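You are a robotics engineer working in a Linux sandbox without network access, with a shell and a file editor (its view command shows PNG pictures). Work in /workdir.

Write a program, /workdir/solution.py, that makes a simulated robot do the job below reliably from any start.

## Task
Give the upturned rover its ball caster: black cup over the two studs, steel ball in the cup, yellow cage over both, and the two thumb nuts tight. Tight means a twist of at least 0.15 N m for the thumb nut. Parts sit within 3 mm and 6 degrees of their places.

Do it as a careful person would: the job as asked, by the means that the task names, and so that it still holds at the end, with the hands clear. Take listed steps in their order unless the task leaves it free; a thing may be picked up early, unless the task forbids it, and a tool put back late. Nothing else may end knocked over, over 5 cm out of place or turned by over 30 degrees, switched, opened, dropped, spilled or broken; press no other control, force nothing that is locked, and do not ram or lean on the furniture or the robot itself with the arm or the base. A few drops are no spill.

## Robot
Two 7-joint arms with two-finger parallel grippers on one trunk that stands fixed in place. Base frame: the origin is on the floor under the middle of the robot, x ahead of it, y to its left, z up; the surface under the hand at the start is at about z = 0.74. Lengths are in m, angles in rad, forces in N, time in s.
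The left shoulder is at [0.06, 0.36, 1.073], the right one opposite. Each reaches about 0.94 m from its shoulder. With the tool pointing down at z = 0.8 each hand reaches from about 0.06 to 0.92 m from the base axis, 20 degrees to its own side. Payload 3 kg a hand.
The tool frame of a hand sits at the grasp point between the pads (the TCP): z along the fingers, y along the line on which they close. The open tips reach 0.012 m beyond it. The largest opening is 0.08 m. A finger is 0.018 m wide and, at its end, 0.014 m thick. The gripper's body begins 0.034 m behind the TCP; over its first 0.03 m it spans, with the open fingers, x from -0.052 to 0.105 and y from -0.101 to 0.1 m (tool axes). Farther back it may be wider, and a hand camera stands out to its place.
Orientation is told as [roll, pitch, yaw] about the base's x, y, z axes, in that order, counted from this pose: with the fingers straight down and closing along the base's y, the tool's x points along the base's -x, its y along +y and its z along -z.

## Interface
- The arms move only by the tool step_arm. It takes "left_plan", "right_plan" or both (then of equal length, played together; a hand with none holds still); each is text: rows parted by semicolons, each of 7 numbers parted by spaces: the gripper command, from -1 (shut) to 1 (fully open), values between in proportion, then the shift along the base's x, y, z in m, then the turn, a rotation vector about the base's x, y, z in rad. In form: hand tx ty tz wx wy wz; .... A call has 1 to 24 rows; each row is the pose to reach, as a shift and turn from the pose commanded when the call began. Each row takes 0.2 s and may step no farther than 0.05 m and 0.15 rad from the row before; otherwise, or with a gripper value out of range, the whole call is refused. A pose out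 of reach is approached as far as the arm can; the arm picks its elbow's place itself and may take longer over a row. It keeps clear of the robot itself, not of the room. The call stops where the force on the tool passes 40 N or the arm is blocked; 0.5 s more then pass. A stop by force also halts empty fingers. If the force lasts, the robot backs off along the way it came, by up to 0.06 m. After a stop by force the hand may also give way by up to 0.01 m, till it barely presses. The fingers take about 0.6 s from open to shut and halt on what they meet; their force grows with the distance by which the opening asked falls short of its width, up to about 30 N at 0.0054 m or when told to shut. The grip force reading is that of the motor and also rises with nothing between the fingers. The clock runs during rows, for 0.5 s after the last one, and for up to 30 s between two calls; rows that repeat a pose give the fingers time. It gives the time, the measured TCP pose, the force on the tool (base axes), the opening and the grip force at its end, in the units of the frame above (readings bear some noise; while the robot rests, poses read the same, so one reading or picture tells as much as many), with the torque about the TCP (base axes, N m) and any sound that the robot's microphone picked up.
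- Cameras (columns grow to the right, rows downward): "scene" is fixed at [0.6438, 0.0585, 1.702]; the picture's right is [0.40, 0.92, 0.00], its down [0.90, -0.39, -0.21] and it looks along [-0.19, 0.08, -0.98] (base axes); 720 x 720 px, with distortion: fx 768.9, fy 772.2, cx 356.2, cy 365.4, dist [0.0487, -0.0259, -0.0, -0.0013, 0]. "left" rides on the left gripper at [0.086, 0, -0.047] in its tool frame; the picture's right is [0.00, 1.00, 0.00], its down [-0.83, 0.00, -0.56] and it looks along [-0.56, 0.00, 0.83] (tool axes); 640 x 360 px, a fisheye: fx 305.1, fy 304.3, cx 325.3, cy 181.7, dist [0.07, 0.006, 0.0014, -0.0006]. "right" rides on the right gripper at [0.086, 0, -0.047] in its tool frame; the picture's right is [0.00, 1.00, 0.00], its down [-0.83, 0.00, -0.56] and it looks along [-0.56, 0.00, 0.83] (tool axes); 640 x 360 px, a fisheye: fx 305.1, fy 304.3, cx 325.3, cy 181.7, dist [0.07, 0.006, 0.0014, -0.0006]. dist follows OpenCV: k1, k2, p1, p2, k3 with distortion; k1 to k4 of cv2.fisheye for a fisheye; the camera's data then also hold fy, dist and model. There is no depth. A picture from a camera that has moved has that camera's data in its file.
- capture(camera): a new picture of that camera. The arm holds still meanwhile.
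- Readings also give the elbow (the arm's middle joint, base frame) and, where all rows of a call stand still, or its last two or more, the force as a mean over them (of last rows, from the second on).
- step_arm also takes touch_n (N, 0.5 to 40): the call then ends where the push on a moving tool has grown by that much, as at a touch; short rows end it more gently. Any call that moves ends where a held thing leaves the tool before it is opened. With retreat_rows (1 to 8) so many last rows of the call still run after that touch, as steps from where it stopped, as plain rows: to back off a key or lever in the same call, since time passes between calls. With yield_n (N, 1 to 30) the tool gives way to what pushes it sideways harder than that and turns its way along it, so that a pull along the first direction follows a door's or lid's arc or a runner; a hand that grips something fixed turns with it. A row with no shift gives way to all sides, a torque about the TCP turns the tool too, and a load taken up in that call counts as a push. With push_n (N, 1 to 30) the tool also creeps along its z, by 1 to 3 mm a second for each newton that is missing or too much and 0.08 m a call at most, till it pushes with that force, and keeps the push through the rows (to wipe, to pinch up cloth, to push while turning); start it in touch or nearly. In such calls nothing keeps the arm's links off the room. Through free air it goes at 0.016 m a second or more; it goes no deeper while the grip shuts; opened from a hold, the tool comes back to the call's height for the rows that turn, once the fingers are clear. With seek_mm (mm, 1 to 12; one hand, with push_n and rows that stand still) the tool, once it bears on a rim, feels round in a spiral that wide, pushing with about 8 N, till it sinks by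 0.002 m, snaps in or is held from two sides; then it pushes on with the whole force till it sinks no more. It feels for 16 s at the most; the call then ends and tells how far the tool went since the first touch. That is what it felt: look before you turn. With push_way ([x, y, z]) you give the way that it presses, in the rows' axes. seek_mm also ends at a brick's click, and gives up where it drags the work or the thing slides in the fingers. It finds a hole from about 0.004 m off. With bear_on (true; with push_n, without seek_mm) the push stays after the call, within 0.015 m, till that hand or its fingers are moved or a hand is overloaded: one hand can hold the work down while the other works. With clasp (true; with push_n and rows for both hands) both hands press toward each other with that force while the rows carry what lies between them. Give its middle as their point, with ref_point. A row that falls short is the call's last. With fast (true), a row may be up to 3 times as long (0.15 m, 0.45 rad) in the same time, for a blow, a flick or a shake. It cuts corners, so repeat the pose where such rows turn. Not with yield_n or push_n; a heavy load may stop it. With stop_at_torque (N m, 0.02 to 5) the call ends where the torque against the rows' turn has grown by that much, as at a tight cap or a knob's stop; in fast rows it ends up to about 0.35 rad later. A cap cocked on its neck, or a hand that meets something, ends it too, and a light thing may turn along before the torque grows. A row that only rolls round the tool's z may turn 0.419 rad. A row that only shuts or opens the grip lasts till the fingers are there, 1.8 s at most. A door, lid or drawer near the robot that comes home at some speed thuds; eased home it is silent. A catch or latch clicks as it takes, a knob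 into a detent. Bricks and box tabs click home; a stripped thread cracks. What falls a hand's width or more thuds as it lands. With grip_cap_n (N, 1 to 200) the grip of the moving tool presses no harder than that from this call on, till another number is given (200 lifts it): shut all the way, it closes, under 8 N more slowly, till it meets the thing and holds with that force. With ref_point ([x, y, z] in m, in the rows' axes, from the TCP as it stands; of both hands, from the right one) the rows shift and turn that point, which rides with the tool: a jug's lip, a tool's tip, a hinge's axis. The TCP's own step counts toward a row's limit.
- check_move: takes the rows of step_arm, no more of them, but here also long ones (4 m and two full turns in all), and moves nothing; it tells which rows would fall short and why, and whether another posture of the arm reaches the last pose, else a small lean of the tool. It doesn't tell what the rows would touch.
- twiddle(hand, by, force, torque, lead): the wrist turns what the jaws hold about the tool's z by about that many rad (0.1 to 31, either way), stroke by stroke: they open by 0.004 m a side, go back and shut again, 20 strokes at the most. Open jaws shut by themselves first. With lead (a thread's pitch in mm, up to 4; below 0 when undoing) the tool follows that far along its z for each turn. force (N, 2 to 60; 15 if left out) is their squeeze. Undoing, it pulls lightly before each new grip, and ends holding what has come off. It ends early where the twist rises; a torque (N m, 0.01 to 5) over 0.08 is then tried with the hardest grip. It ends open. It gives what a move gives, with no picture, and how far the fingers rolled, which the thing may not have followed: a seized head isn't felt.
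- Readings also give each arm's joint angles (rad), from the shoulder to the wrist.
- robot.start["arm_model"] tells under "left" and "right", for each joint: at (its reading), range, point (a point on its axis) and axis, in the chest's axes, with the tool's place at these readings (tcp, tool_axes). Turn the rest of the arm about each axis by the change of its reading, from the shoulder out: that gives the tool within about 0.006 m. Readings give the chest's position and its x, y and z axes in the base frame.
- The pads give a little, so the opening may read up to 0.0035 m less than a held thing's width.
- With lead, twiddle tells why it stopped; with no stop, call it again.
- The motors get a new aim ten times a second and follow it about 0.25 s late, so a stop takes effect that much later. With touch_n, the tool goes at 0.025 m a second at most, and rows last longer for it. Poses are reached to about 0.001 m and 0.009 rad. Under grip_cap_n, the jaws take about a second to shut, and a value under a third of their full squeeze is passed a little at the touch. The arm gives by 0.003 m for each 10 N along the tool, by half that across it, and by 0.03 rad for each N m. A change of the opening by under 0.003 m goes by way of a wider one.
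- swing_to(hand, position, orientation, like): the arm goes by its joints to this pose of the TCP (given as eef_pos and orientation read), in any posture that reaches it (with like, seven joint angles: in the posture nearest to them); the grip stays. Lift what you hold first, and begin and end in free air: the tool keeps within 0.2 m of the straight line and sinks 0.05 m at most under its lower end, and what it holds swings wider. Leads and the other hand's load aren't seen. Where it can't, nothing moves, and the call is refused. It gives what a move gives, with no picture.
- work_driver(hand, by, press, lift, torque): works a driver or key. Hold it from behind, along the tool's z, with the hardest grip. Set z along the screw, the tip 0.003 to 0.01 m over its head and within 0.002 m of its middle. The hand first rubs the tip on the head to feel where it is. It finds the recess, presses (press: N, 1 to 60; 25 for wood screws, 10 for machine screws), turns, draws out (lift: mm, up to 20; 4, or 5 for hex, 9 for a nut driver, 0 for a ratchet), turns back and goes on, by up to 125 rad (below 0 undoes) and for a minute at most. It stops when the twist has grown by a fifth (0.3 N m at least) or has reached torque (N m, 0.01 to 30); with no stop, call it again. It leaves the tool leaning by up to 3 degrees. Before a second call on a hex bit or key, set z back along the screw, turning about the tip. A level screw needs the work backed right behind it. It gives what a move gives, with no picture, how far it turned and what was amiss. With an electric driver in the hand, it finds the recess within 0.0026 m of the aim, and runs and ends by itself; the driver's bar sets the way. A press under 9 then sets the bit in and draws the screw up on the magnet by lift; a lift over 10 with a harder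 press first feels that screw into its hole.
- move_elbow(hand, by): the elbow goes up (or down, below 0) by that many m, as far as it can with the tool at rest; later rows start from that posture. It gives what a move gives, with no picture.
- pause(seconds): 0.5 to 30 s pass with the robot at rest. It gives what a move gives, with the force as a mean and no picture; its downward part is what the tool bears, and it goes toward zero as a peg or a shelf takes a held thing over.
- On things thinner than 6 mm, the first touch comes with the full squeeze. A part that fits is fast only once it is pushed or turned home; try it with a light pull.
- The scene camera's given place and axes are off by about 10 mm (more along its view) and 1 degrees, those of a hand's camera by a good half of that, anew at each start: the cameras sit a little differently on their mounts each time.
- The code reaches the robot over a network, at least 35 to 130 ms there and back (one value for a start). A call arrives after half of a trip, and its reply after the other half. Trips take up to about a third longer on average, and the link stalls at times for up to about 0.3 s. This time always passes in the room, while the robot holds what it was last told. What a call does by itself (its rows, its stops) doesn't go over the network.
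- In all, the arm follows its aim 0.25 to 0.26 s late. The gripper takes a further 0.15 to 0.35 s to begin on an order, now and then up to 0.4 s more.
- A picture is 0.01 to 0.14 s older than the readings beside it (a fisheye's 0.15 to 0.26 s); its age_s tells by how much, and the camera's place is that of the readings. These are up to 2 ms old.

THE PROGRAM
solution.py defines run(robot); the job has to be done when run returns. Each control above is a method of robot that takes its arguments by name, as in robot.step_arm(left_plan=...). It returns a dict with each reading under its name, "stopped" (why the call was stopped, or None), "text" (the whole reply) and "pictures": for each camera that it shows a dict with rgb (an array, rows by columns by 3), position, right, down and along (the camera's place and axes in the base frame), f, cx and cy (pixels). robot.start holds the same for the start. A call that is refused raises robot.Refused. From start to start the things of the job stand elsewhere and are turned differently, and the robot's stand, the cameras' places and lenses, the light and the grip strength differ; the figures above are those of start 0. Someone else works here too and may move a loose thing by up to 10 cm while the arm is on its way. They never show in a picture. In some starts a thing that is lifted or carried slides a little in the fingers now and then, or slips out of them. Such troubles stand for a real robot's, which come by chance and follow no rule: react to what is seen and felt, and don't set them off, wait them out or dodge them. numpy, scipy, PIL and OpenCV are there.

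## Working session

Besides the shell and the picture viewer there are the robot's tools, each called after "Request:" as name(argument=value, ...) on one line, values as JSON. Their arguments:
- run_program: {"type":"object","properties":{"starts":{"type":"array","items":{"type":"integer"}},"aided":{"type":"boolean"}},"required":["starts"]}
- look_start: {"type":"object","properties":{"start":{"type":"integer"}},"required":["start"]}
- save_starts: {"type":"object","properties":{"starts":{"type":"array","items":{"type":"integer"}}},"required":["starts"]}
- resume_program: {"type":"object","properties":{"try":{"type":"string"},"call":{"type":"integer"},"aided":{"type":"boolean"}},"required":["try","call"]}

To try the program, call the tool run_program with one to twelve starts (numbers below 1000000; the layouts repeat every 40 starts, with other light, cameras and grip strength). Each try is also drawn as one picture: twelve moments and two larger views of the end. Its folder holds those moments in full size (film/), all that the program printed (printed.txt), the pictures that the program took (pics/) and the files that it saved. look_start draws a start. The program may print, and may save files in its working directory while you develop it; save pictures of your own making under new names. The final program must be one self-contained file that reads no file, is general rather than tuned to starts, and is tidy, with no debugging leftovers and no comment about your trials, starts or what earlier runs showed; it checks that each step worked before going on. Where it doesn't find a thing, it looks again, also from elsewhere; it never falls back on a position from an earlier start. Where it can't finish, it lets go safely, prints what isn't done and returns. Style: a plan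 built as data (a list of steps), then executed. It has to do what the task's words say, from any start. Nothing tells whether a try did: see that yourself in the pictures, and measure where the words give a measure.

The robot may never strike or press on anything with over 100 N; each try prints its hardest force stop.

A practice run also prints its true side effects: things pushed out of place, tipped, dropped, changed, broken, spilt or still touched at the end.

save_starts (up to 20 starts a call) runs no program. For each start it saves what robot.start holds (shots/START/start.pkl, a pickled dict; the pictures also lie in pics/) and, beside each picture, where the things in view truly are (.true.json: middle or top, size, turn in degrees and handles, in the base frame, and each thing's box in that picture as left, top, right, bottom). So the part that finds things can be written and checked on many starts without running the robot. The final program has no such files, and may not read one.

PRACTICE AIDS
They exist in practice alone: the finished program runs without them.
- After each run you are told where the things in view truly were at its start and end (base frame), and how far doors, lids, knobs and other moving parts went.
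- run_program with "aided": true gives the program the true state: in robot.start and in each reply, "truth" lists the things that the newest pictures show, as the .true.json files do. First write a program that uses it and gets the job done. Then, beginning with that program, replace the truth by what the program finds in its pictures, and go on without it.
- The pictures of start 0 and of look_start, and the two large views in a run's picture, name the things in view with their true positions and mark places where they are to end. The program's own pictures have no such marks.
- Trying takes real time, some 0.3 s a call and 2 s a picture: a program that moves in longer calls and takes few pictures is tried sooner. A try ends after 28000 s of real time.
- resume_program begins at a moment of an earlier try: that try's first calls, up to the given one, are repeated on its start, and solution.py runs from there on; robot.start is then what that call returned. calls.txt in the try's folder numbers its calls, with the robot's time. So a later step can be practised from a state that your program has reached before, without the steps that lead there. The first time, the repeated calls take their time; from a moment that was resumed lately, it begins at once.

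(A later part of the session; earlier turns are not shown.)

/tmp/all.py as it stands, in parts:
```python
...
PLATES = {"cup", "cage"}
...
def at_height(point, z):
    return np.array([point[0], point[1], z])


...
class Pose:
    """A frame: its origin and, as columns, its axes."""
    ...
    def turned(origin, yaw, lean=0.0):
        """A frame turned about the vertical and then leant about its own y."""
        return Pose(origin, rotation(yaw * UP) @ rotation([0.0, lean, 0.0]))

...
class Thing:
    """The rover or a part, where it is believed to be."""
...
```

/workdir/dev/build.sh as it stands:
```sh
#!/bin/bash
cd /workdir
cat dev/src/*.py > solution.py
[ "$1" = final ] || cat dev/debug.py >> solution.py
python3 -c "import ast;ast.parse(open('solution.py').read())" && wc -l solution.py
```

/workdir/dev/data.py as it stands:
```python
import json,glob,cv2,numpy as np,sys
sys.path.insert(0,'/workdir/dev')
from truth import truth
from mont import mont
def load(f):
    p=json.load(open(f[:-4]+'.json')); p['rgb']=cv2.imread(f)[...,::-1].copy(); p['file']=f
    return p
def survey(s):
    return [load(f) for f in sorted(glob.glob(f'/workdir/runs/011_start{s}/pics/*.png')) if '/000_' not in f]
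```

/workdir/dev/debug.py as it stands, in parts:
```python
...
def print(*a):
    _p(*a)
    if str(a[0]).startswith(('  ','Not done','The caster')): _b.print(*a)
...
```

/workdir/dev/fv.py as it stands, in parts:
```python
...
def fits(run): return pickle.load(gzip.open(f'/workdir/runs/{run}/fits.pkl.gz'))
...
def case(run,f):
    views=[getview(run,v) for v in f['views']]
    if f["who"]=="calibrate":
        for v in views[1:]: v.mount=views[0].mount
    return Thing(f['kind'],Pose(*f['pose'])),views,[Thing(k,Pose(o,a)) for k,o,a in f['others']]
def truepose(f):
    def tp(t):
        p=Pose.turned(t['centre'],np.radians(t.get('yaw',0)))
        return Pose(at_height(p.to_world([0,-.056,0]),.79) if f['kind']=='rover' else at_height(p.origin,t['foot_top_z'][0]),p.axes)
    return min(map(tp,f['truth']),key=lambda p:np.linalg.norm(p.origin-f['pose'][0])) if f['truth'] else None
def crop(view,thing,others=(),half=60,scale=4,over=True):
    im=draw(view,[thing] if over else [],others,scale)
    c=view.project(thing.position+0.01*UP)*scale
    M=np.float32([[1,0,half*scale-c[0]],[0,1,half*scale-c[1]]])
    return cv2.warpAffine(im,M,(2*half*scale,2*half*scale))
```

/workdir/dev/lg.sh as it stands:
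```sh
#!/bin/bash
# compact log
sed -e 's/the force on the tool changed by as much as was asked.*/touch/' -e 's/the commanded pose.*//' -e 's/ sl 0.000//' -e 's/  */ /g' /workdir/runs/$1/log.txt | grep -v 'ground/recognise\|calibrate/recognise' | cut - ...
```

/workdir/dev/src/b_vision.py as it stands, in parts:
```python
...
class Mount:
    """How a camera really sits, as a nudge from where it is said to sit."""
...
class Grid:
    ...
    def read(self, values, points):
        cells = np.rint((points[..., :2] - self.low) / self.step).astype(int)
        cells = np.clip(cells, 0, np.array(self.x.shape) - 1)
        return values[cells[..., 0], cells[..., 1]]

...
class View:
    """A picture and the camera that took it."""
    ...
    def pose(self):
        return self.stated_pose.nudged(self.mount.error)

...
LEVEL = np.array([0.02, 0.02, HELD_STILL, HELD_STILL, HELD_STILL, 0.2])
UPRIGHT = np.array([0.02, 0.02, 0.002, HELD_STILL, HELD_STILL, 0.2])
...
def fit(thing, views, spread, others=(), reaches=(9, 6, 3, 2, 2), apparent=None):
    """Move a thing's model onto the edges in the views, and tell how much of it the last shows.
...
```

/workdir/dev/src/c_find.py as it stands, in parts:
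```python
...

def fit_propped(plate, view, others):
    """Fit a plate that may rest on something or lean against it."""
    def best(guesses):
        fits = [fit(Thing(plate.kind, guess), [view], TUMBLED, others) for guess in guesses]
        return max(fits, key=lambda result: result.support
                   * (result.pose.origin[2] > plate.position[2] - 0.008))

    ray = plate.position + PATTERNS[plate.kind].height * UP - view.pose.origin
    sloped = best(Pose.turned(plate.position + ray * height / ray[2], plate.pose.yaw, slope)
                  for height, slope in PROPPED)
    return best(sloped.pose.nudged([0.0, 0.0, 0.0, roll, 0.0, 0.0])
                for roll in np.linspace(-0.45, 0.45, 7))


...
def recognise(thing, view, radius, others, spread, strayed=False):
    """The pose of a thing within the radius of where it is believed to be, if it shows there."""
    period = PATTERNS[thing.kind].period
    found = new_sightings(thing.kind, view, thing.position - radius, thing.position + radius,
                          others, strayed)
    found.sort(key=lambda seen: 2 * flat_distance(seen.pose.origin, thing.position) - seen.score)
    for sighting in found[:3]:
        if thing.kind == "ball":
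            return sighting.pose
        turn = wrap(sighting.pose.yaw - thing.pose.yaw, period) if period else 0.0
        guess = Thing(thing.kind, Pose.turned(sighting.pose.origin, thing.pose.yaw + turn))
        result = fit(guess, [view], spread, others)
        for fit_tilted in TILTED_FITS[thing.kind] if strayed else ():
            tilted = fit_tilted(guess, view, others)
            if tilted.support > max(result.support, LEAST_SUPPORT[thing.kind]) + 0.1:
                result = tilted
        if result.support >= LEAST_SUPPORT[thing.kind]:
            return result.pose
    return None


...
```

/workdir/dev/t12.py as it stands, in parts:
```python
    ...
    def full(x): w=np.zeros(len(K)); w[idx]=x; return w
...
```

```bash
cd /workdir; dev/lg.sh 050_start1022 200 | head -60; cat dev/load.py; cat dev/fv.py; sed -n 1,60p runs/049_start1022/calls.txt | cut -c1-150
```

```text
== #0 t=0
find the rover and the parts
 fit take_up/calibrate rover ['012r', '016r', '021r', '025r', '029r'] sup 0.84 at [ 0.5891 -0.1646 0.79 ] yaw -0.225 moved [ 1.3 1.6 -0. ] err [-0.3 0.9 -0. ] mount [ 0.0012 0.004 -0.0043 -0.0065 -0.0
 fit recognise/recognise rover ['033r'] sup 0.75 at [ 0.589 -0.1646 0.79 ] yaw -0.222 moved [0.7 1.2 0. ] err [-0.4 1. 0. ]
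== #21 t=33.2
put the cup over the studs
 fit take_up/calibrate cage ['040l', '044l', '049l', '052l', '057l'] sup 0.82 at [0.5489 0.2496 0.7452] yaw 1.569 moved [ 2.6 -1.2 2.7] err [ 0.9 -0.4 0.2] mount [ 0. 0.0032 0.0022 0.0047 -0.0029 0.00
 fit recognise/recognise cup ['060l'] sup 0.41 at [0.6504 0.2727 0.7548] yaw 1.575 moved [-1.5 2.5 12.3] err [0.4 2.7 9.8]
 fit recognise/recognise rover ['067r'] sup 0.78 at [ 0.5891 -0.1646 0.79 ] yaw -0.223 moved [0.7 1.2 0. ] err [-0.3 0.9 0. ]
 fit recognise/recognise cup ['076l'] sup 0.43 at [0.6508 0.273 0.7548] yaw 1.573 moved [-1.8 2.6 12.3] err [0.8 3. 9.8]
 fit recognise/recognise cup ['084l'] sup 0.58 at [0.6504 0.2697 0.7475] yaw 1.576 moved [-2. -0.4 5. ] err [ 0.4 -0.3 2.5]
 grasp #55 cup left cost 0.2 crowd 0.0 yaw -1.57 lean -0.00 direct True
 fit fit_to_grasp/<genexpr> cup ['084l', '093l'] sup 0.83 at [0.6506 0.2695 0.7451] yaw 1.574 moved [ 0.2 -0.2 -2.3] err [ 0.6 -0.5 0.1]
 fit measure_grip/fit_in_hand cup ['105l'] sup 0.84 at [ 0.5927 -0.1644 0.8603] yaw 2.919 sl 0.015 moved [ 0.5 -0.1 0.4] err [ 0.7 -0.4 1.3]
 fit trim_rover/rover_in rover ['105l'] sup 0.83 at [ 0.5897 -0.166 0.79 ] yaw -0.225 moved [ 0.6 -1.3 0. ] err [ 0.3 -0.4 0. ]
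 #77 t=119.4 ["stopped in row 17 (left hand): touch
 fit trim_rover/rover_in rover ['122l'] sup 0.83 at [ 0.5895 -0.166 0.79 ] yaw -0.224 moved [-0.2 -0. 0. ] err [ 0.1 -0.4 0. ]
 fit install/shows_in_place cup ['122l'] sup 0.88 at [ 0.5891 -0.1668 0.7902] yaw -0.226 sl 0.004 moved [-0.4 -0.8 0.2] err [0.1 0.2 0.2]
== #81 t=122.8
put the ball in the cup
 fit fetch/rover_in rover ['126l'] sup 0.60 at [ 0.5904 -0.1618 0.79 ] yaw -0.223 moved [1. 4.2 0. ] err [1. 3.8 0. ]
 grasp #84 ball left cost 0.1 crowd 0.0 yaw -0.79 lean -0.00 direct True
 ball ['126l', '133l'] sup 0.83 at [0.7021 0.0594 0.7415] moved [ 0.9 0.2 -1. ] err [0.1 0.4 1. ]
 fit trim_rover/rover_in rover ['145l'] sup 0.86 at [ 0.5898 -0.1661 0.79 ] yaw -0.224 moved [ 0.3 -0.1 0. ] err [ 0.4 -0.5 0. ]
 #107 t=158.0 ["stopped in row 10 (left hand): touch
 fit trim_rover/rover_in rover ['162l'] sup 0.83 at [ 0.5895 -0.1661 0.79 ] yaw -0.225 moved [-0.2 0. 0. ] err [ 0.1 -0.5 0. ]
== #111 t=162.1
put the cage over both
 fit recognise/recognise cage ['166l'] sup 1.00 at [0.5485 0.2495 0.7453] yaw 1.569 moved [-0.6 0.3 2.8] err [ 0.5 -0.5 0.3]
 fit recognise/recognise nut ['166l'] sup 0.82 at [0.4679 0.1351 0.7406] yaw 0.000 moved [-0.2 -0.4 -1.9] err [-0.1 -0.9 0.6]
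 fit recognise/recognise nut ['166l'] sup 0.74 at [0.4944 0.358 0.7414] yaw -0.000 moved [-0.1 -0.1 -1.1] err [ 1.4 -1. 1.4]
 grasp #114 cage left cost 0.2 crowd 0.0 yaw -1.57 lean -0.00 direct True
 fit fit_to_grasp/<genexpr> cage ['166l', '176l'] sup 0.85 at [0.5487 0.2496 0.745 ] yaw 1.567 moved [ 0.2 0.1 -0.3] err [ 0.7 -0.4 -0. ]
 fit measure_grip/fit_in_hand cage ['187l'] sup 1.00 at [ 0.5896 -0.1644 0.8596] yaw 2.912 sl 0.003 moved [ 0.4 -0.4 0.5] err [ 0.6 -0.4 0.6]
 fit trim_rover/rover_in rover ['187l'] sup 0.85 at [ 0.5896 -0.1662 0.79 ] yaw -0.225 moved [ 0.1 -0.1 0. ] err [ 0.2 -0.6 0. ]
 #137 t=201.1 ["stopped in row 13 (left hand): touch
 fit trim_rover/rover_in rover ['204l'] sup 0.82 at [ 0.5897 -0.1659 0.79 ] yaw -0.224 moved [0. 0.3 0. ] err [ 0.3 -0.3 0. ]
 fit install/shows_in_place cage ['204l'] sup 0.89 at [ 0.5889 -0.1665 0.7966] yaw -0.227 sl 0.003 moved [-0.8 -0.6 0.5] err [-0.1 -0.5 0.6]
== #141 t=204.5
put the first nut on its stud
 fit recognise/recognise nut ['208l'] sup 0.90 at [0.4681 0.1351 0.742 ] yaw 0.000 moved [-0.3 0.4 -0.5] err [ 0.1 -0.9 2. ]
 fit recognise/recognise nut ['208l'] sup 0.93 at [0.4944 0.3589 0.7396] yaw -0.000 moved [-0.2 2.1 -2.9] err [ 1.4 -0.1 -0.4]
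 grasp #144 nut left cost 0.5 crowd 0.5 yaw 0.00 lean -0.00 direct True
 fit fit_to_grasp/<genexpr> nut ['208l', '216l'] sup 0.68 at [0.4682 0.1354 0.7405] yaw 0.000 moved [ 0.1 0.3 -1.5] err [ 0.2 -0.6 0.5]
 fit measure_grip/fit_in_hand nut ['227l'] sup 0.35 at [ 0.5401 -0.1569 0.8657] yaw -0.225 sl 0.005 moved [ 0.7 -0.3 -0.3] err [ 1.1 0.1 -0.3]
 fit trim_rover/rover_in rover ['227l'] sup 0.90 at [ 0.5898 -0.1663 0.79 ] yaw -0.224 moved [ 0.2 -0.4 0. ] err [ 0.4 -0.7 0. ]
 #164 t=238.0 ["stopped in row 8 (left hand): touch
== #166 t=240.2
tighten the first nut
 fit trim_rover/rover_in rover ['242l'] sup 0.92 at [ 0.5892 -0.1659 0.79 ] yaw -0.229 moved [-0.7 0.3 0. ] err [-0.2 -0.4 0. ]
 #233 t=386.9 ['stopped in row 5 (left hand): the torque grew by the amount asked; 
 #242 t=399.6 ["stopped in row 10 (left hand): touch
 the first nut holds against 0.30 N m, -0.0 mm above the cage
== #243 t=400.6
put the second nut on its stud
 fit recognise/recognise nut ['405l'] sup 0.94 at [0.4939 0.3585 0.7423] yaw -0.000 moved [-0.4 0.2 -0.2] err [ 0.9 -0.5 2.3]
 grasp #246 nut left cost 0.3 crowd 0.2 yaw -0.79 lean -0.00 direct True
 fit fit_to_grasp/<genexpr> nut ['405l', '413l'] sup 0.76 at [0.4942 0.3586 0.7401] yaw 0.000 moved [ 0.3 0.1 -2.3] err [ 1.2 -0.4 0.1]
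 fit measure_grip/fit_in_hand nut ['426l'] sup 0.30 at [ 0.6431 -0.176 0.8677] yaw -0.235 sl 0.003 moved [ 1.1 -0.3 -0.1] err [ 2.1 -0. -0.3]
 fit trim_rover/rover_in rover ['426l'] sup 0.84 at [ 0.5863 -0.1665 0.79 ] yaw -0.239 moved [-2.9 -0.6 0. ] err [-0.1 0.1 0. ]
import sys,glob
sys.path.insert(0,'/workdir/dev')
from data import *
import pickle,time
for f in sorted(glob.glob('/workdir/dev/src/*.py')): exec(compile(open(f).read(),f,'exec'))
np.set_printoptions(precision=4,suppress=True,linewidth=200)
def draw(view,things,others=(),scale=2,reach=2):
    im=cv2.resize(view.rgb[...,::-1].astype(np.uint8),None,fx=scale,fy=scale,interpolation=cv2.INTER_CUBIC)
    im[cv2.resize(view.usable,None,fx=scale,fy=scale,interpolation=cv2.INTER_NEAREST)==0]//=2
    for t in things:
        eye=view.pose.origin; m=outlines_of(t.kind,t.pose.to_local(eye)); X=t.pose.to_world(m.points)
        u=view.project(X); ok=view.shows(u)&in_sight(X,eye,[t,*others])
        e=find_edges(t,view,others,reach)
        for q in u[ok]: cv2.circle(im,tuple(np.rint((q+.5)*scale-.5).astype(int).tolist()),1,(0,0,255),-1)
        for q in e.pixels: im[int(round((q[1]+.5)*scale-.5)),int(round((q[0]+.5)*scale-.5))]=(0,255,0)
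    return im
from load import *
import gzip
def fits(run): return pickle.load(gzip.open(f'/workdir/runs/{run}/fits.pkl.gz'))
def getview(run,v):
    tag,pos,err,bits=v
    cam={'l':'left','r':'right','s':'scene'}[tag[-1]]
    L=sorted(f for f in glob.glob(f'/workdir/runs/{run}/pics/*_{cam}.json') )
    d=[np.linalg.norm(np.array(json.load(open(f))['position'])-pos) for f in L]
    best=(0,load(L[int(np.argmin(d))][:-5]+'.png'))
    m=Mount(); m.error=err.copy(); m.calibrated=True
    V=View(best[1],m); V.usable=np.unpackbits(bits)[:V.usable.size].reshape(V.usable.shape)
    return V
def case(run,f):
    views=[getview(run,v) for v in f['views']]
    if f["who"]=="calibrate":
        for v in views[1:]: v.mount=views[0].mount
    return Thing(f['kind'],Pose(*f['pose'])),views,[Thing(k,Pose(o,a)) for k,o,a in f['others']]
def truepose(f):
    def tp(t):
        p=Pose.turned(t['centre'],np.radians(t.get('yaw',0)))
        return Pose(at_height(p.to_world([0,-.056,0]),.79) if f['kind']=='rover' else at_height(p.origin,t['foot_top_z'][0]),p.axes)
    return min(map(tp,f['truth']),key=lambda p:np.linalg.norm(p.origin-f['pose'][0])) if f['truth'] else None
def crop(view,thing,others=(),half=60,scale=4,over=True):
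    im=draw(view,[thing] if over else [],others,scale)
    c=view.project(thing.position+0.01*UP)*scale
    M=np.float32([[1,0,half*scale-c[0]],[0,1,half*scale-c[1]]])
    return cv2.warpAffine(im,M,(2*half*scale,2*half*scale))
1 2.2 s step_arm
2 4.8 s step_arm
3 4.9 s capture
4 11.4 s step_arm
5 12.5 s pause
6 12.6 s capture
7 15.7 s step_arm
8 16.8 s pause
9 16.9 s capture
10 20.1 s step_arm
11 21.2 s pause
12 21.3 s capture
13 24.2 s step_arm
14 25.3 s pause
15 25.4 s capture
16 28.7 s step_arm
17 29.8 s pause
18 29.9 s capture
19 32.0 s step_arm
20 33.1 s pause
21 33.2 s capture
22 37.8 s step_arm
23 41.0 s step_arm
24 42.1 s pause
25 42.2 s capture
26 45.6 s step_arm
27 46.8 s pause
28 46.9 s capture
29 49.6 s step_arm
30 50.7 s pause
31 50.9 s capture
32 53.0 s step_arm
33 54.2 s pause
34 54.3 s capture
35 57.1 s step_arm
36 58.2 s pause
37 58.4 s capture
38 61.1 s step_arm
39 62.2 s pause
40 62.3 s capture
41 65.4 s step_arm
42 69.3 s step_arm
43 70.5 s pause
44 70.6 s capture
45 74.3 s step_arm
46 74.4 s capture
47 75.8 s step_arm
48 78.8 s step_arm
49 79.9 s pause
50 80.0 s capture
51 81.0 s step_arm
52 84.0 s step_arm
53 85.1 s pause
54 85.2 s capture
55 86.8 s step_arm
56 89.0 s step_arm
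57 90.1 s pause
58 90.2 s capture
59 91.3 s step_arm
60 92.9 s step_arm
```

View /workdir/runs/049_start1022/pics/049_left.png

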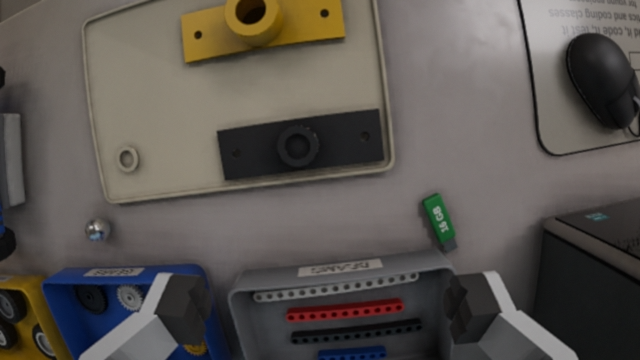

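```bash
cd /workdir/dev; cat > t1.py <<'E'
from fv import *
run='050_start1022'
F=[f for f in fits(run) if f['kind']=='cup' and f['who']=='recognise']
ims=[]
for f in F:
    th,views,others=case(run,f)
    row=[crop(views[0],th,others,half=110,scale=2), crop(views[0],Thing('cup',Pose(*f['out'])),others,half=110,scale=2), crop(views[0],Thing('cup',truepose(f)),others,half=110,scale=2)]
    ims.append(np.hstack(row)[110:330])
    print(f['sup'], f['pose'][0], f['out'][0], truepose(f).origin)
    for name,g,sp,kw in [('true',truepose(f),UPRIGHT,dict(reaches=(3,2,2))),('level',th.pose,LEVEL,{}),('board',Pose(at_height(th.position,.745),th.pose.axes),LEVEL,{}),('boardU',Pose(at_height(th.position,.745),th.pose.axes),UPRIGHT,{}),('short',th.pose,UPRIGHT,dict(reaches=(5,3,2,2)))]:
        r=fit(Thing('cup',g),views,sp,others,**kw); print('  ',name,round(r.support,2),1000*(r.pose.origin-truepose(f).origin))
cv2.imwrite('/tmp/o.png',np.vstack(ims))
E
python3 t1.py
```

```text
0.4072727272727273 [0.6519 0.2702 0.7425] [0.6504 0.2727 0.7548] [0.65  0.27  0.745]
   true 0.94 [ 0.1886 -0.7789  0.5656]
   level 0.59 [ 0.3351  5.7183 -2.5   ]
   board 0.6 [0.2311 5.3977 0.    ]
   boardU 0.42 [ 0.4361  2.9095 10.2766]
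   short 0.94 [ 0.1966 -0.7929  0.4447]
0.43478260869565216 [0.6526 0.2704 0.7425] [0.6508 0.273  0.7548] [0.65  0.27  0.745]
   true 0.93 [ 0.6016 -0.5181  0.4923]
   level 0.59 [ 0.7495  5.9393 -2.5   ]
   board 0.59 [0.6236 5.551  0.    ]
   boardU 0.45 [ 0.8092  3.0294 10.1402]
   short 0.93 [ 0.6051 -0.5254  0.3532]
0.5776173285198556 [0.6524 0.2701 0.7425] [0.6504 0.2697 0.7475] [0.65  0.27  0.745]
   true 0.95 [ 0.4929 -0.9555  0.6029]
   level 0.89 [ 0.7501 -0.8949 -2.5   ]
   board 0.59 [0.558  5.0262 0.    ]
   boardU 0.47 [0.3908 0.8748 6.4408]
   short 0.95 [ 0.4989 -0.9544  0.4921]
```

View /tmp/o.png

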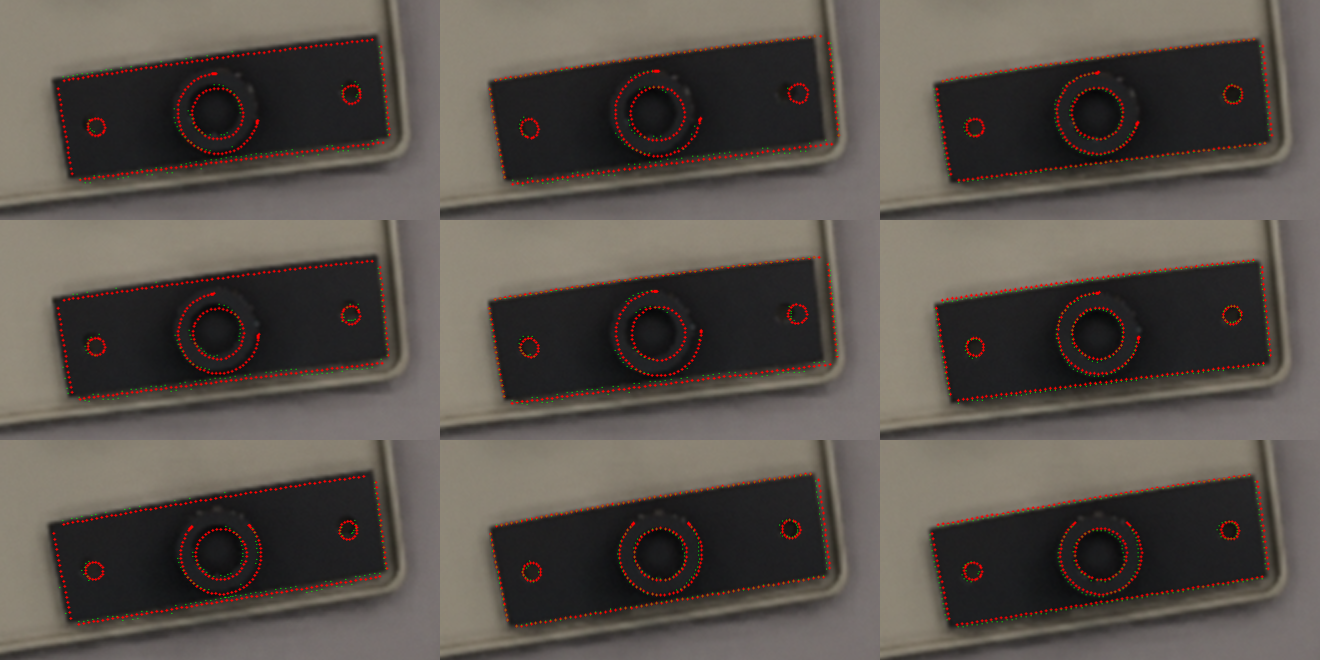

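```bash
cd /workdir/dev; ls -d ../runs/*/fits.pkl.gz | sed 's/.*runs.//;s/_start.*//' | sort | uniq -c | tr '\n' ' '; nproc
cat > t2.py <<'E'
from fv import *
from multiprocessing import Pool
runs=[p.split('/')[-2] for p in sorted(glob.glob('/workdir/runs/0[345]*/fits.pkl.gz'))]
def one(run):
    out=[]
    try: FF=fits(run)
    except Exception as e: return out
    for f in FF:
        if f['who']!='recognise' or f['who2']=='calibrate': continue
        try: th,views,others=case(run,f)
        except Exception as e: continue
        a=fit(th,views,f['spread'],others); b=fit(th,views,f['spread'],others,reaches=(5,3,2,2)); c=fit(th,views,f['spread'],others,reaches=(3,2,2))
        tp=truepose(f)
        e=[(1000*(r.pose.origin-tp.origin) if tp else np.full(3,np.nan)) for r in (a,b,c)]
        out.append((run,f['kind'],f['views'][0][0],[r.support for r in (a,b,c)],e,1000*np.linalg.norm(a.pose.origin-b.pose.origin)))
    return out
if __name__=='__main__':
    with Pool(4) as P: R=sum(P.map(one,runs),[])
    pickle.dump(R,open('/tmp/R.pkl','wb')); print(len(runs),len(R))
E
time timeout 560 python3 t2.py
```

```text
      4 012       4 014       8 015       8 016       1 017       1 018       1 019       8 020       1 021       8 022       8 023       8 025       1 026       4 027       3 028       8 029      12 033       1 034       1 035      12 036      12 041      12 042      12 044      12 045      12 046       1 047      12 048       1 050 2
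100 1997
real	1m27.355s
user	2m43.986s
sys	0m1.754s
```

```bash
cd /workdir/dev; cat > t3.py <<'E'
import pickle,numpy as np
np.set_printoptions(precision=2,suppress=True,linewidth=200)
R=pickle.load(open('/tmp/R.pkl','rb'))
L={"rover": 0.4, "cup": 0.5, "cage": 0.5, "nut": 0.35}
for kind in L:
    r=[x for x in R if x[1]==kind]
    S=np.array([x[3] for x in r]); E=np.array([x[4] for x in r])
    print(kind,len(r),'accepted wide',(S[:,0]>=L[kind]).sum(),'best2',(S[:,:2].max(1)>=L[kind]).sum(),'best(0,2)',(S[:,[0,2]].max(1)>=L[kind]).sum(),'median',np.median(S,0))
    for x in r:
        if x[3][1]>x[3][0]+0.1 or (x[3][0]<L[kind]<=max(x[3][1:])): print('   ',x[0],x[2],np.array(x[3]),x[4][0],x[4][1],x[4][2],round(x[5],1))
E
python3 t3.py
```

```text
rover 248 accepted wide 248 best2 248 best(0,2) 248 median [0.84 0.84 0.84]
cup 181 accepted wide 178 best2 180 best(0,2) 181 median [0.94 0.94 0.94]
    036_start142 057l [0.68 0.95 0.94] [nan nan nan] [nan nan nan] [nan nan nan] 1.3
    044_start176 108l [0.49 0.49 0.85] [nan nan nan] [nan nan nan] [nan nan nan] 0.0
    045_start182 058l [0.69 0.93 0.93] [nan nan nan] [nan nan nan] [nan nan nan] 1.6
    050_start1022 060l [0.41 0.94 0.94] [0.42 2.74 9.75] [ 0.2  -0.79  0.44] [ 0.2  -0.8   0.44] 10.0
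    050_start1022 076l [0.43 0.93 0.93] [0.77 2.96 9.78] [ 0.61 -0.53  0.35] [ 0.61 -0.53  0.34] 10.1
    050_start1022 084l [0.58 0.95 0.95] [ 0.43 -0.27  2.45] [ 0.5  -0.95  0.49] [ 0.5  -0.95  0.49] 2.1
cage 515 accepted wide 361 best2 361 best(0,2) 361 median [0.91 0.91 0.91]
    045_start177 658r [0.21 0.32 0.3 ] [nan nan nan] [nan nan nan] [nan nan nan] 7.0
nut 1053 accepted wide 1050 best2 1052 best(0,2) 1051 median [0.84 0.84 0.84]
    046_start190 539l [0.32 0.37 0.37] [nan nan nan] [nan nan nan] [nan nan nan] 0.7
    048_start291 493r [0.25 0.35 0.33] [nan nan nan] [nan nan nan] [nan nan nan] 6.3
```

```bash
cd /workdir; grep -h "take_up/calibrate" runs/0[345]*/log.txt | awk '{k=$3; for(i=1;i<=NF;i++) if($i=="sup") s=$(i+1); print k, s}' | sort | awk '{a[$1]=a[$1]" "$2} END{for(k in a) print k, a[k]}'; grep -H "take_up/calibrate cup" runs/0[345]*/log.txt | cut -c1-230; echo; grep -c "not where it was" runs/04[4-9]*/printed.txt | grep -v ':0' | tr '\n' ' '
```

```text
rover  0.59 0.61 0.66 0.66 0.70 0.70 0.71 0.71 0.71 0.71 0.72 0.72 0.73 0.73 0.73 0.74 0.74 0.74 0.74 0.74 0.74 0.75 0.76 0.76 0.76 0.77 0.77 0.78 0.78 0.78 0.78 0.78 0.78 0.78 0.79 0.79 0.79 0.79 0.79 0.79 0.79 0.79 0.79 0.79 0.79 0.79 0.79 0.80 0.80 0.80 0.80 0.80 0.80 0.80 0.80 0.80 0.81 0.81 0.81 0.82 0.82 0.82 0.82 0.82 0.83 0.84 0.84 0.84 0.84 0.84 0.84 0.84 0.84 0.84 0.85 0.85 0.86 0.86 0.86 0.86 0.86 0.86 0.86 0.87 0.87 0.87 0.87 0.88 0.88 0.88 0.88 0.88 0.89 0.89 0.89 0.89 0.91 0.91 0.91
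cup  0.90 0.90 0.92
cage  0.74 0.74 0.74 0.75 0.75 0.75 0.76 0.76 0.76 0.76 0.76 0.76 0.76 0.76 0.76 0.76 0.77 0.77 0.77 0.77 0.77 0.77 0.77 0.77 0.77 0.77 0.77 0.77 0.77 0.77 0.77 0.77 0.77 0.78 0.78 0.78 0.78 0.78 0.78 0.78 0.78 0.78 0.78 0.78 0.78 0.78 0.78 0.78 0.79 0.79 0.79 0.79 0.79 0.79 0.79 0.79 0.79 0.79 0.79 0.79 0.79 0.80 0.80 0.80 0.80 0.81 0.81 0.81 0.81 0.82 0.82 0.82 0.82 0.83 0.83 0.83 0.84 0.84 0.84 0.85 0.85 0.85 0.85 0.86 0.86 0.90 0.95 0.95 0.97 1.00 1.00 1.00
runs/036_start141/log.txt:      fit take_up/calibrate cup ['042l', '046l', '050l', '053l', '057l'] sup 0.90 at [0.5667 0.294  0.7451] yaw 2.639 sl 0.000 moved [ 1.3 -4.1  2.6] mount [-0.002  -0.0014  0.0078  0.006  -0.0087 -0.0041
runs/041_start141/log.txt:      fit take_up/calibrate cup ['041l', '045l', '049l', '053l', '057l'] sup 0.92 at [0.5668 0.2938 0.7443] yaw 2.638 sl 0.000 moved [ 1.6 -4.6  1.8] mount [-0.0028 -0.0021  0.0086  0.0037 -0.0063 -0.003 
runs/045_start181/log.txt:      fit take_up/calibrate cup ['040l', '044l', '048l', '051l', '055l'] sup 0.90 at [0.568  0.2937 0.7445] yaw 2.639 sl 0.000 moved [-2.3 -1.2  2. ] mount [ 0.0007  0.0004 -0.0047 -0.0013 -0.0118 -0.0005

runs/044_start165/printed.txt:1 runs/044_start166/printed.txt:1 runs/044_start169/printed.txt:1 runs/044_start172/printed.txt:1 runs/044_start173/printed.txt:1 runs/044_start174/printed.txt:1 runs/044_start175/printed.txt:1 runs/045_start177/printed.txt:3 runs/045_start181/printed.txt:1 runs/045_start183/printed.txt:1 runs/045_start186/printed.txt:1 runs/046_start177/printed.txt:1 runs/046_start190/printed.txt:1 runs/048_start284/printed.txt:1 runs/048_start285/printed.txt:1 runs/048_start286/printed.txt:1 runs/048_start287/printed.txt:1 runs/048_start288/printed.txt:1 runs/049_start1012/printed.txt:1 runs/049_start1013/printed.txt:1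 runs/049_start1017/printed.txt:1 runs/049_start1019/printed.txt:1 runs/049_start1021/printed.txt:1 
```

```bash
cd /workdir; python3 - <<'E'
import cv2,numpy as np,json
p='runs/049_start1022/pics/'
n=['155_left','160_left','172_left','175_left','180_left','190_left']
ims=[cv2.imread(p+a+'.png') for a in n]
for a,i in zip(n,ims):
    cv2.putText(i,a,(5,20),0,0.7,(0,255,0),2); j=json.load(open(p+a+'.json')); print(a,np.round(j['position'],3),np.round(j['along'],2),j.get('t'))
cv2.imwrite('/tmp/o.png',np.vstack([np.hstack(ims[i:i+2]) for i in (0,2,4)]))
E
sed -n 100,150p runs/049_start1022/calls.txt | tr '\n' ';'
```

```text
155_left [0.634 0.293 0.993] [ 0.2  -0.02 -0.98] None
160_left [0.644 0.351 0.879] [ 0.05 -0.54 -0.84] None
172_left [ 0.531 -0.103  0.943] [ 0.4  -0.4  -0.83] None
175_left [0.624 0.273 1.008] [ 0.19 -0.03 -0.98] None
180_left [0.647 0.355 0.847] [ 0.01 -0.56 -0.83] None
190_left [ 0.505 -0.148  0.927] [ 0.55 -0.12 -0.82] None
100 157.7 s step_arm;101 161.4 s step_arm;102 162.5 s pause;103 162.6 s capture;104 166.5 s step_arm;105 170.3 s step_arm;106 171.4 s pause;107 171.5 s capture;108 174.7 s step_arm;109 178.4 s step_arm;110 179.5 s pause;111 179.6 s capture;112 184.2 s step_arm;113 187.6 s step_arm;114 188.7 s pause;115 188.8 s capture;116 190.1 s pause;117 191.2 s pause;118 194.4 s step_arm;119 195.5 s pause;120 195.6 s capture;121 200.9 s step_arm;122 204.9 s step_arm;123 206.0 s pause;124 206.1 s capture;125 210.8 s step_arm;126 210.9 s capture;127 216.0 s step_arm;128 217.1 s pause;129 217.5 s capture;130 223.4 s step_arm;131 226.2 s step_arm;132 227.3 s pause;133 227.5 s capture;134 229.4 s step_arm;135 231.2 s step_arm;136 232.7 s step_arm;137 234.1 s step_arm;138 235.2 s pause;139 236.4 s step_arm;140 237.6 s step_arm;141 238.7 s pause;142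 241.9 s step_arm;143 243.0 s pause;144 243.1 s capture;145 246.5 s step_arm;146 247.6 s pause;147 247.7 s capture;148 252.3 s step_arm;149 256.4 s step_arm;150 257.5 s pause;
```

View /tmp/o.png

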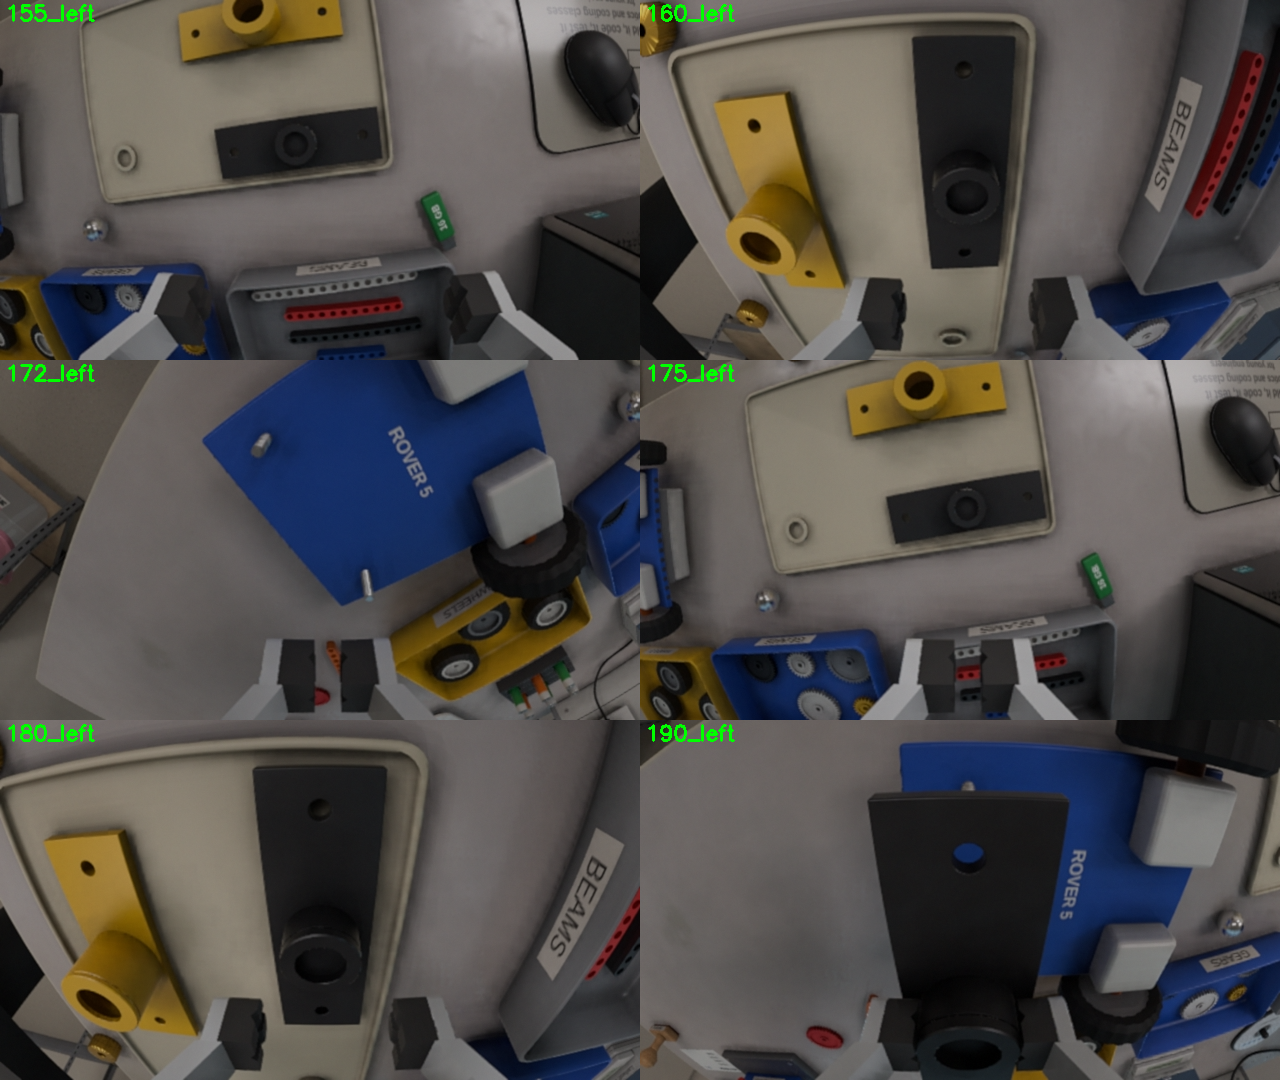

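```bash
cd /workdir/dev; python3 - <<'E'
p='src/c_find.py'
s=open(p).read()
old='''        result = fit(guess, [view], spread, others)
        for fit_tilted'''
new='''        result = (fit_plate if thing.kind in PLATES else fit)(guess, [view], spread, others)
        for fit_tilted'''
assert s.count(old)==1
s=s.replace(old,new)
old='''def fit_propped(plate, view, others):'''
new='''def fit_plate(plate, views, spread, others):
    """Fit a level plate; a wide search may take a rim beside it for its edge, so try both."""
    return max(fit(plate, views, spread, others),
               fit(plate, views, spread, others, reaches=(3, 2, 2)),
               key=lambda result: result.support)


def fit_propped(plate, view, others):'''
assert s.count(old)==1
s=s.replace(old,new)
open(p,'w').write(s)
E
cat > t4.py <<'E'
from fv import *
run='049_start1022'
F=[f for f in fits('050_start1022') if f['who']=='calibrate']
print([ (f['kind'],f['views'][0][0],f['views'][0][2]) for f in F])
err=[f for f in F if f['views'][0][0].endswith('l')][0]['views'][0][2]
rover=Thing('rover',Pose.turned([0.5891,-0.1646,0.79],-0.224))
for n in ['049','061','066','155','175']:
    m=Mount(); m.error=err.copy(); m.calibrated=True
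    V=View(load(f'/workdir/runs/{run}/pics/{n}_left.png'),m)
    for strayed in (False,True):
        p=recognise(Thing('cup',Pose.turned([0.655,0.275,0.7425],1.57)),V,0.14,[rover],UPRIGHT,strayed)
        print(n,strayed,p and (p.origin,round(p.slant,3)))
E
python3 t4.py
```

```text
[('rover', '012r', array([ 0.0012,  0.004 , -0.0043, -0.0065, -0.0002, -0.0018])), ('cage', '040l', array([ 0.    ,  0.0032,  0.0022,  0.0047, -0.0029,  0.0053]))]
049 False (array([0.6506, 0.2693, 0.7454]), 0.0)
049 True (array([0.6506, 0.2693, 0.7454]), 0.0)
061 False (array([0.6504, 0.2692, 0.7459]), 0.0)
061 True (array([0.6504, 0.2692, 0.7459]), 0.0)
066 False (array([0.6507, 0.2694, 0.744 ]), 0.0)
066 True (array([0.6507, 0.2694, 0.744 ]), 0.0)
155 False (array([0.6504, 0.2692, 0.7456]), 0.0)
155 True (array([0.6504, 0.2692, 0.7456]), 0.0)
175 False (array([0.6463, 0.2694, 0.7456]), 0.0)
175 True (array([0.6463, 0.2694, 0.7456]), 0.0)
```

```bash
cd /workdir; dev/build.sh
```

```text
2197 solution.py
```

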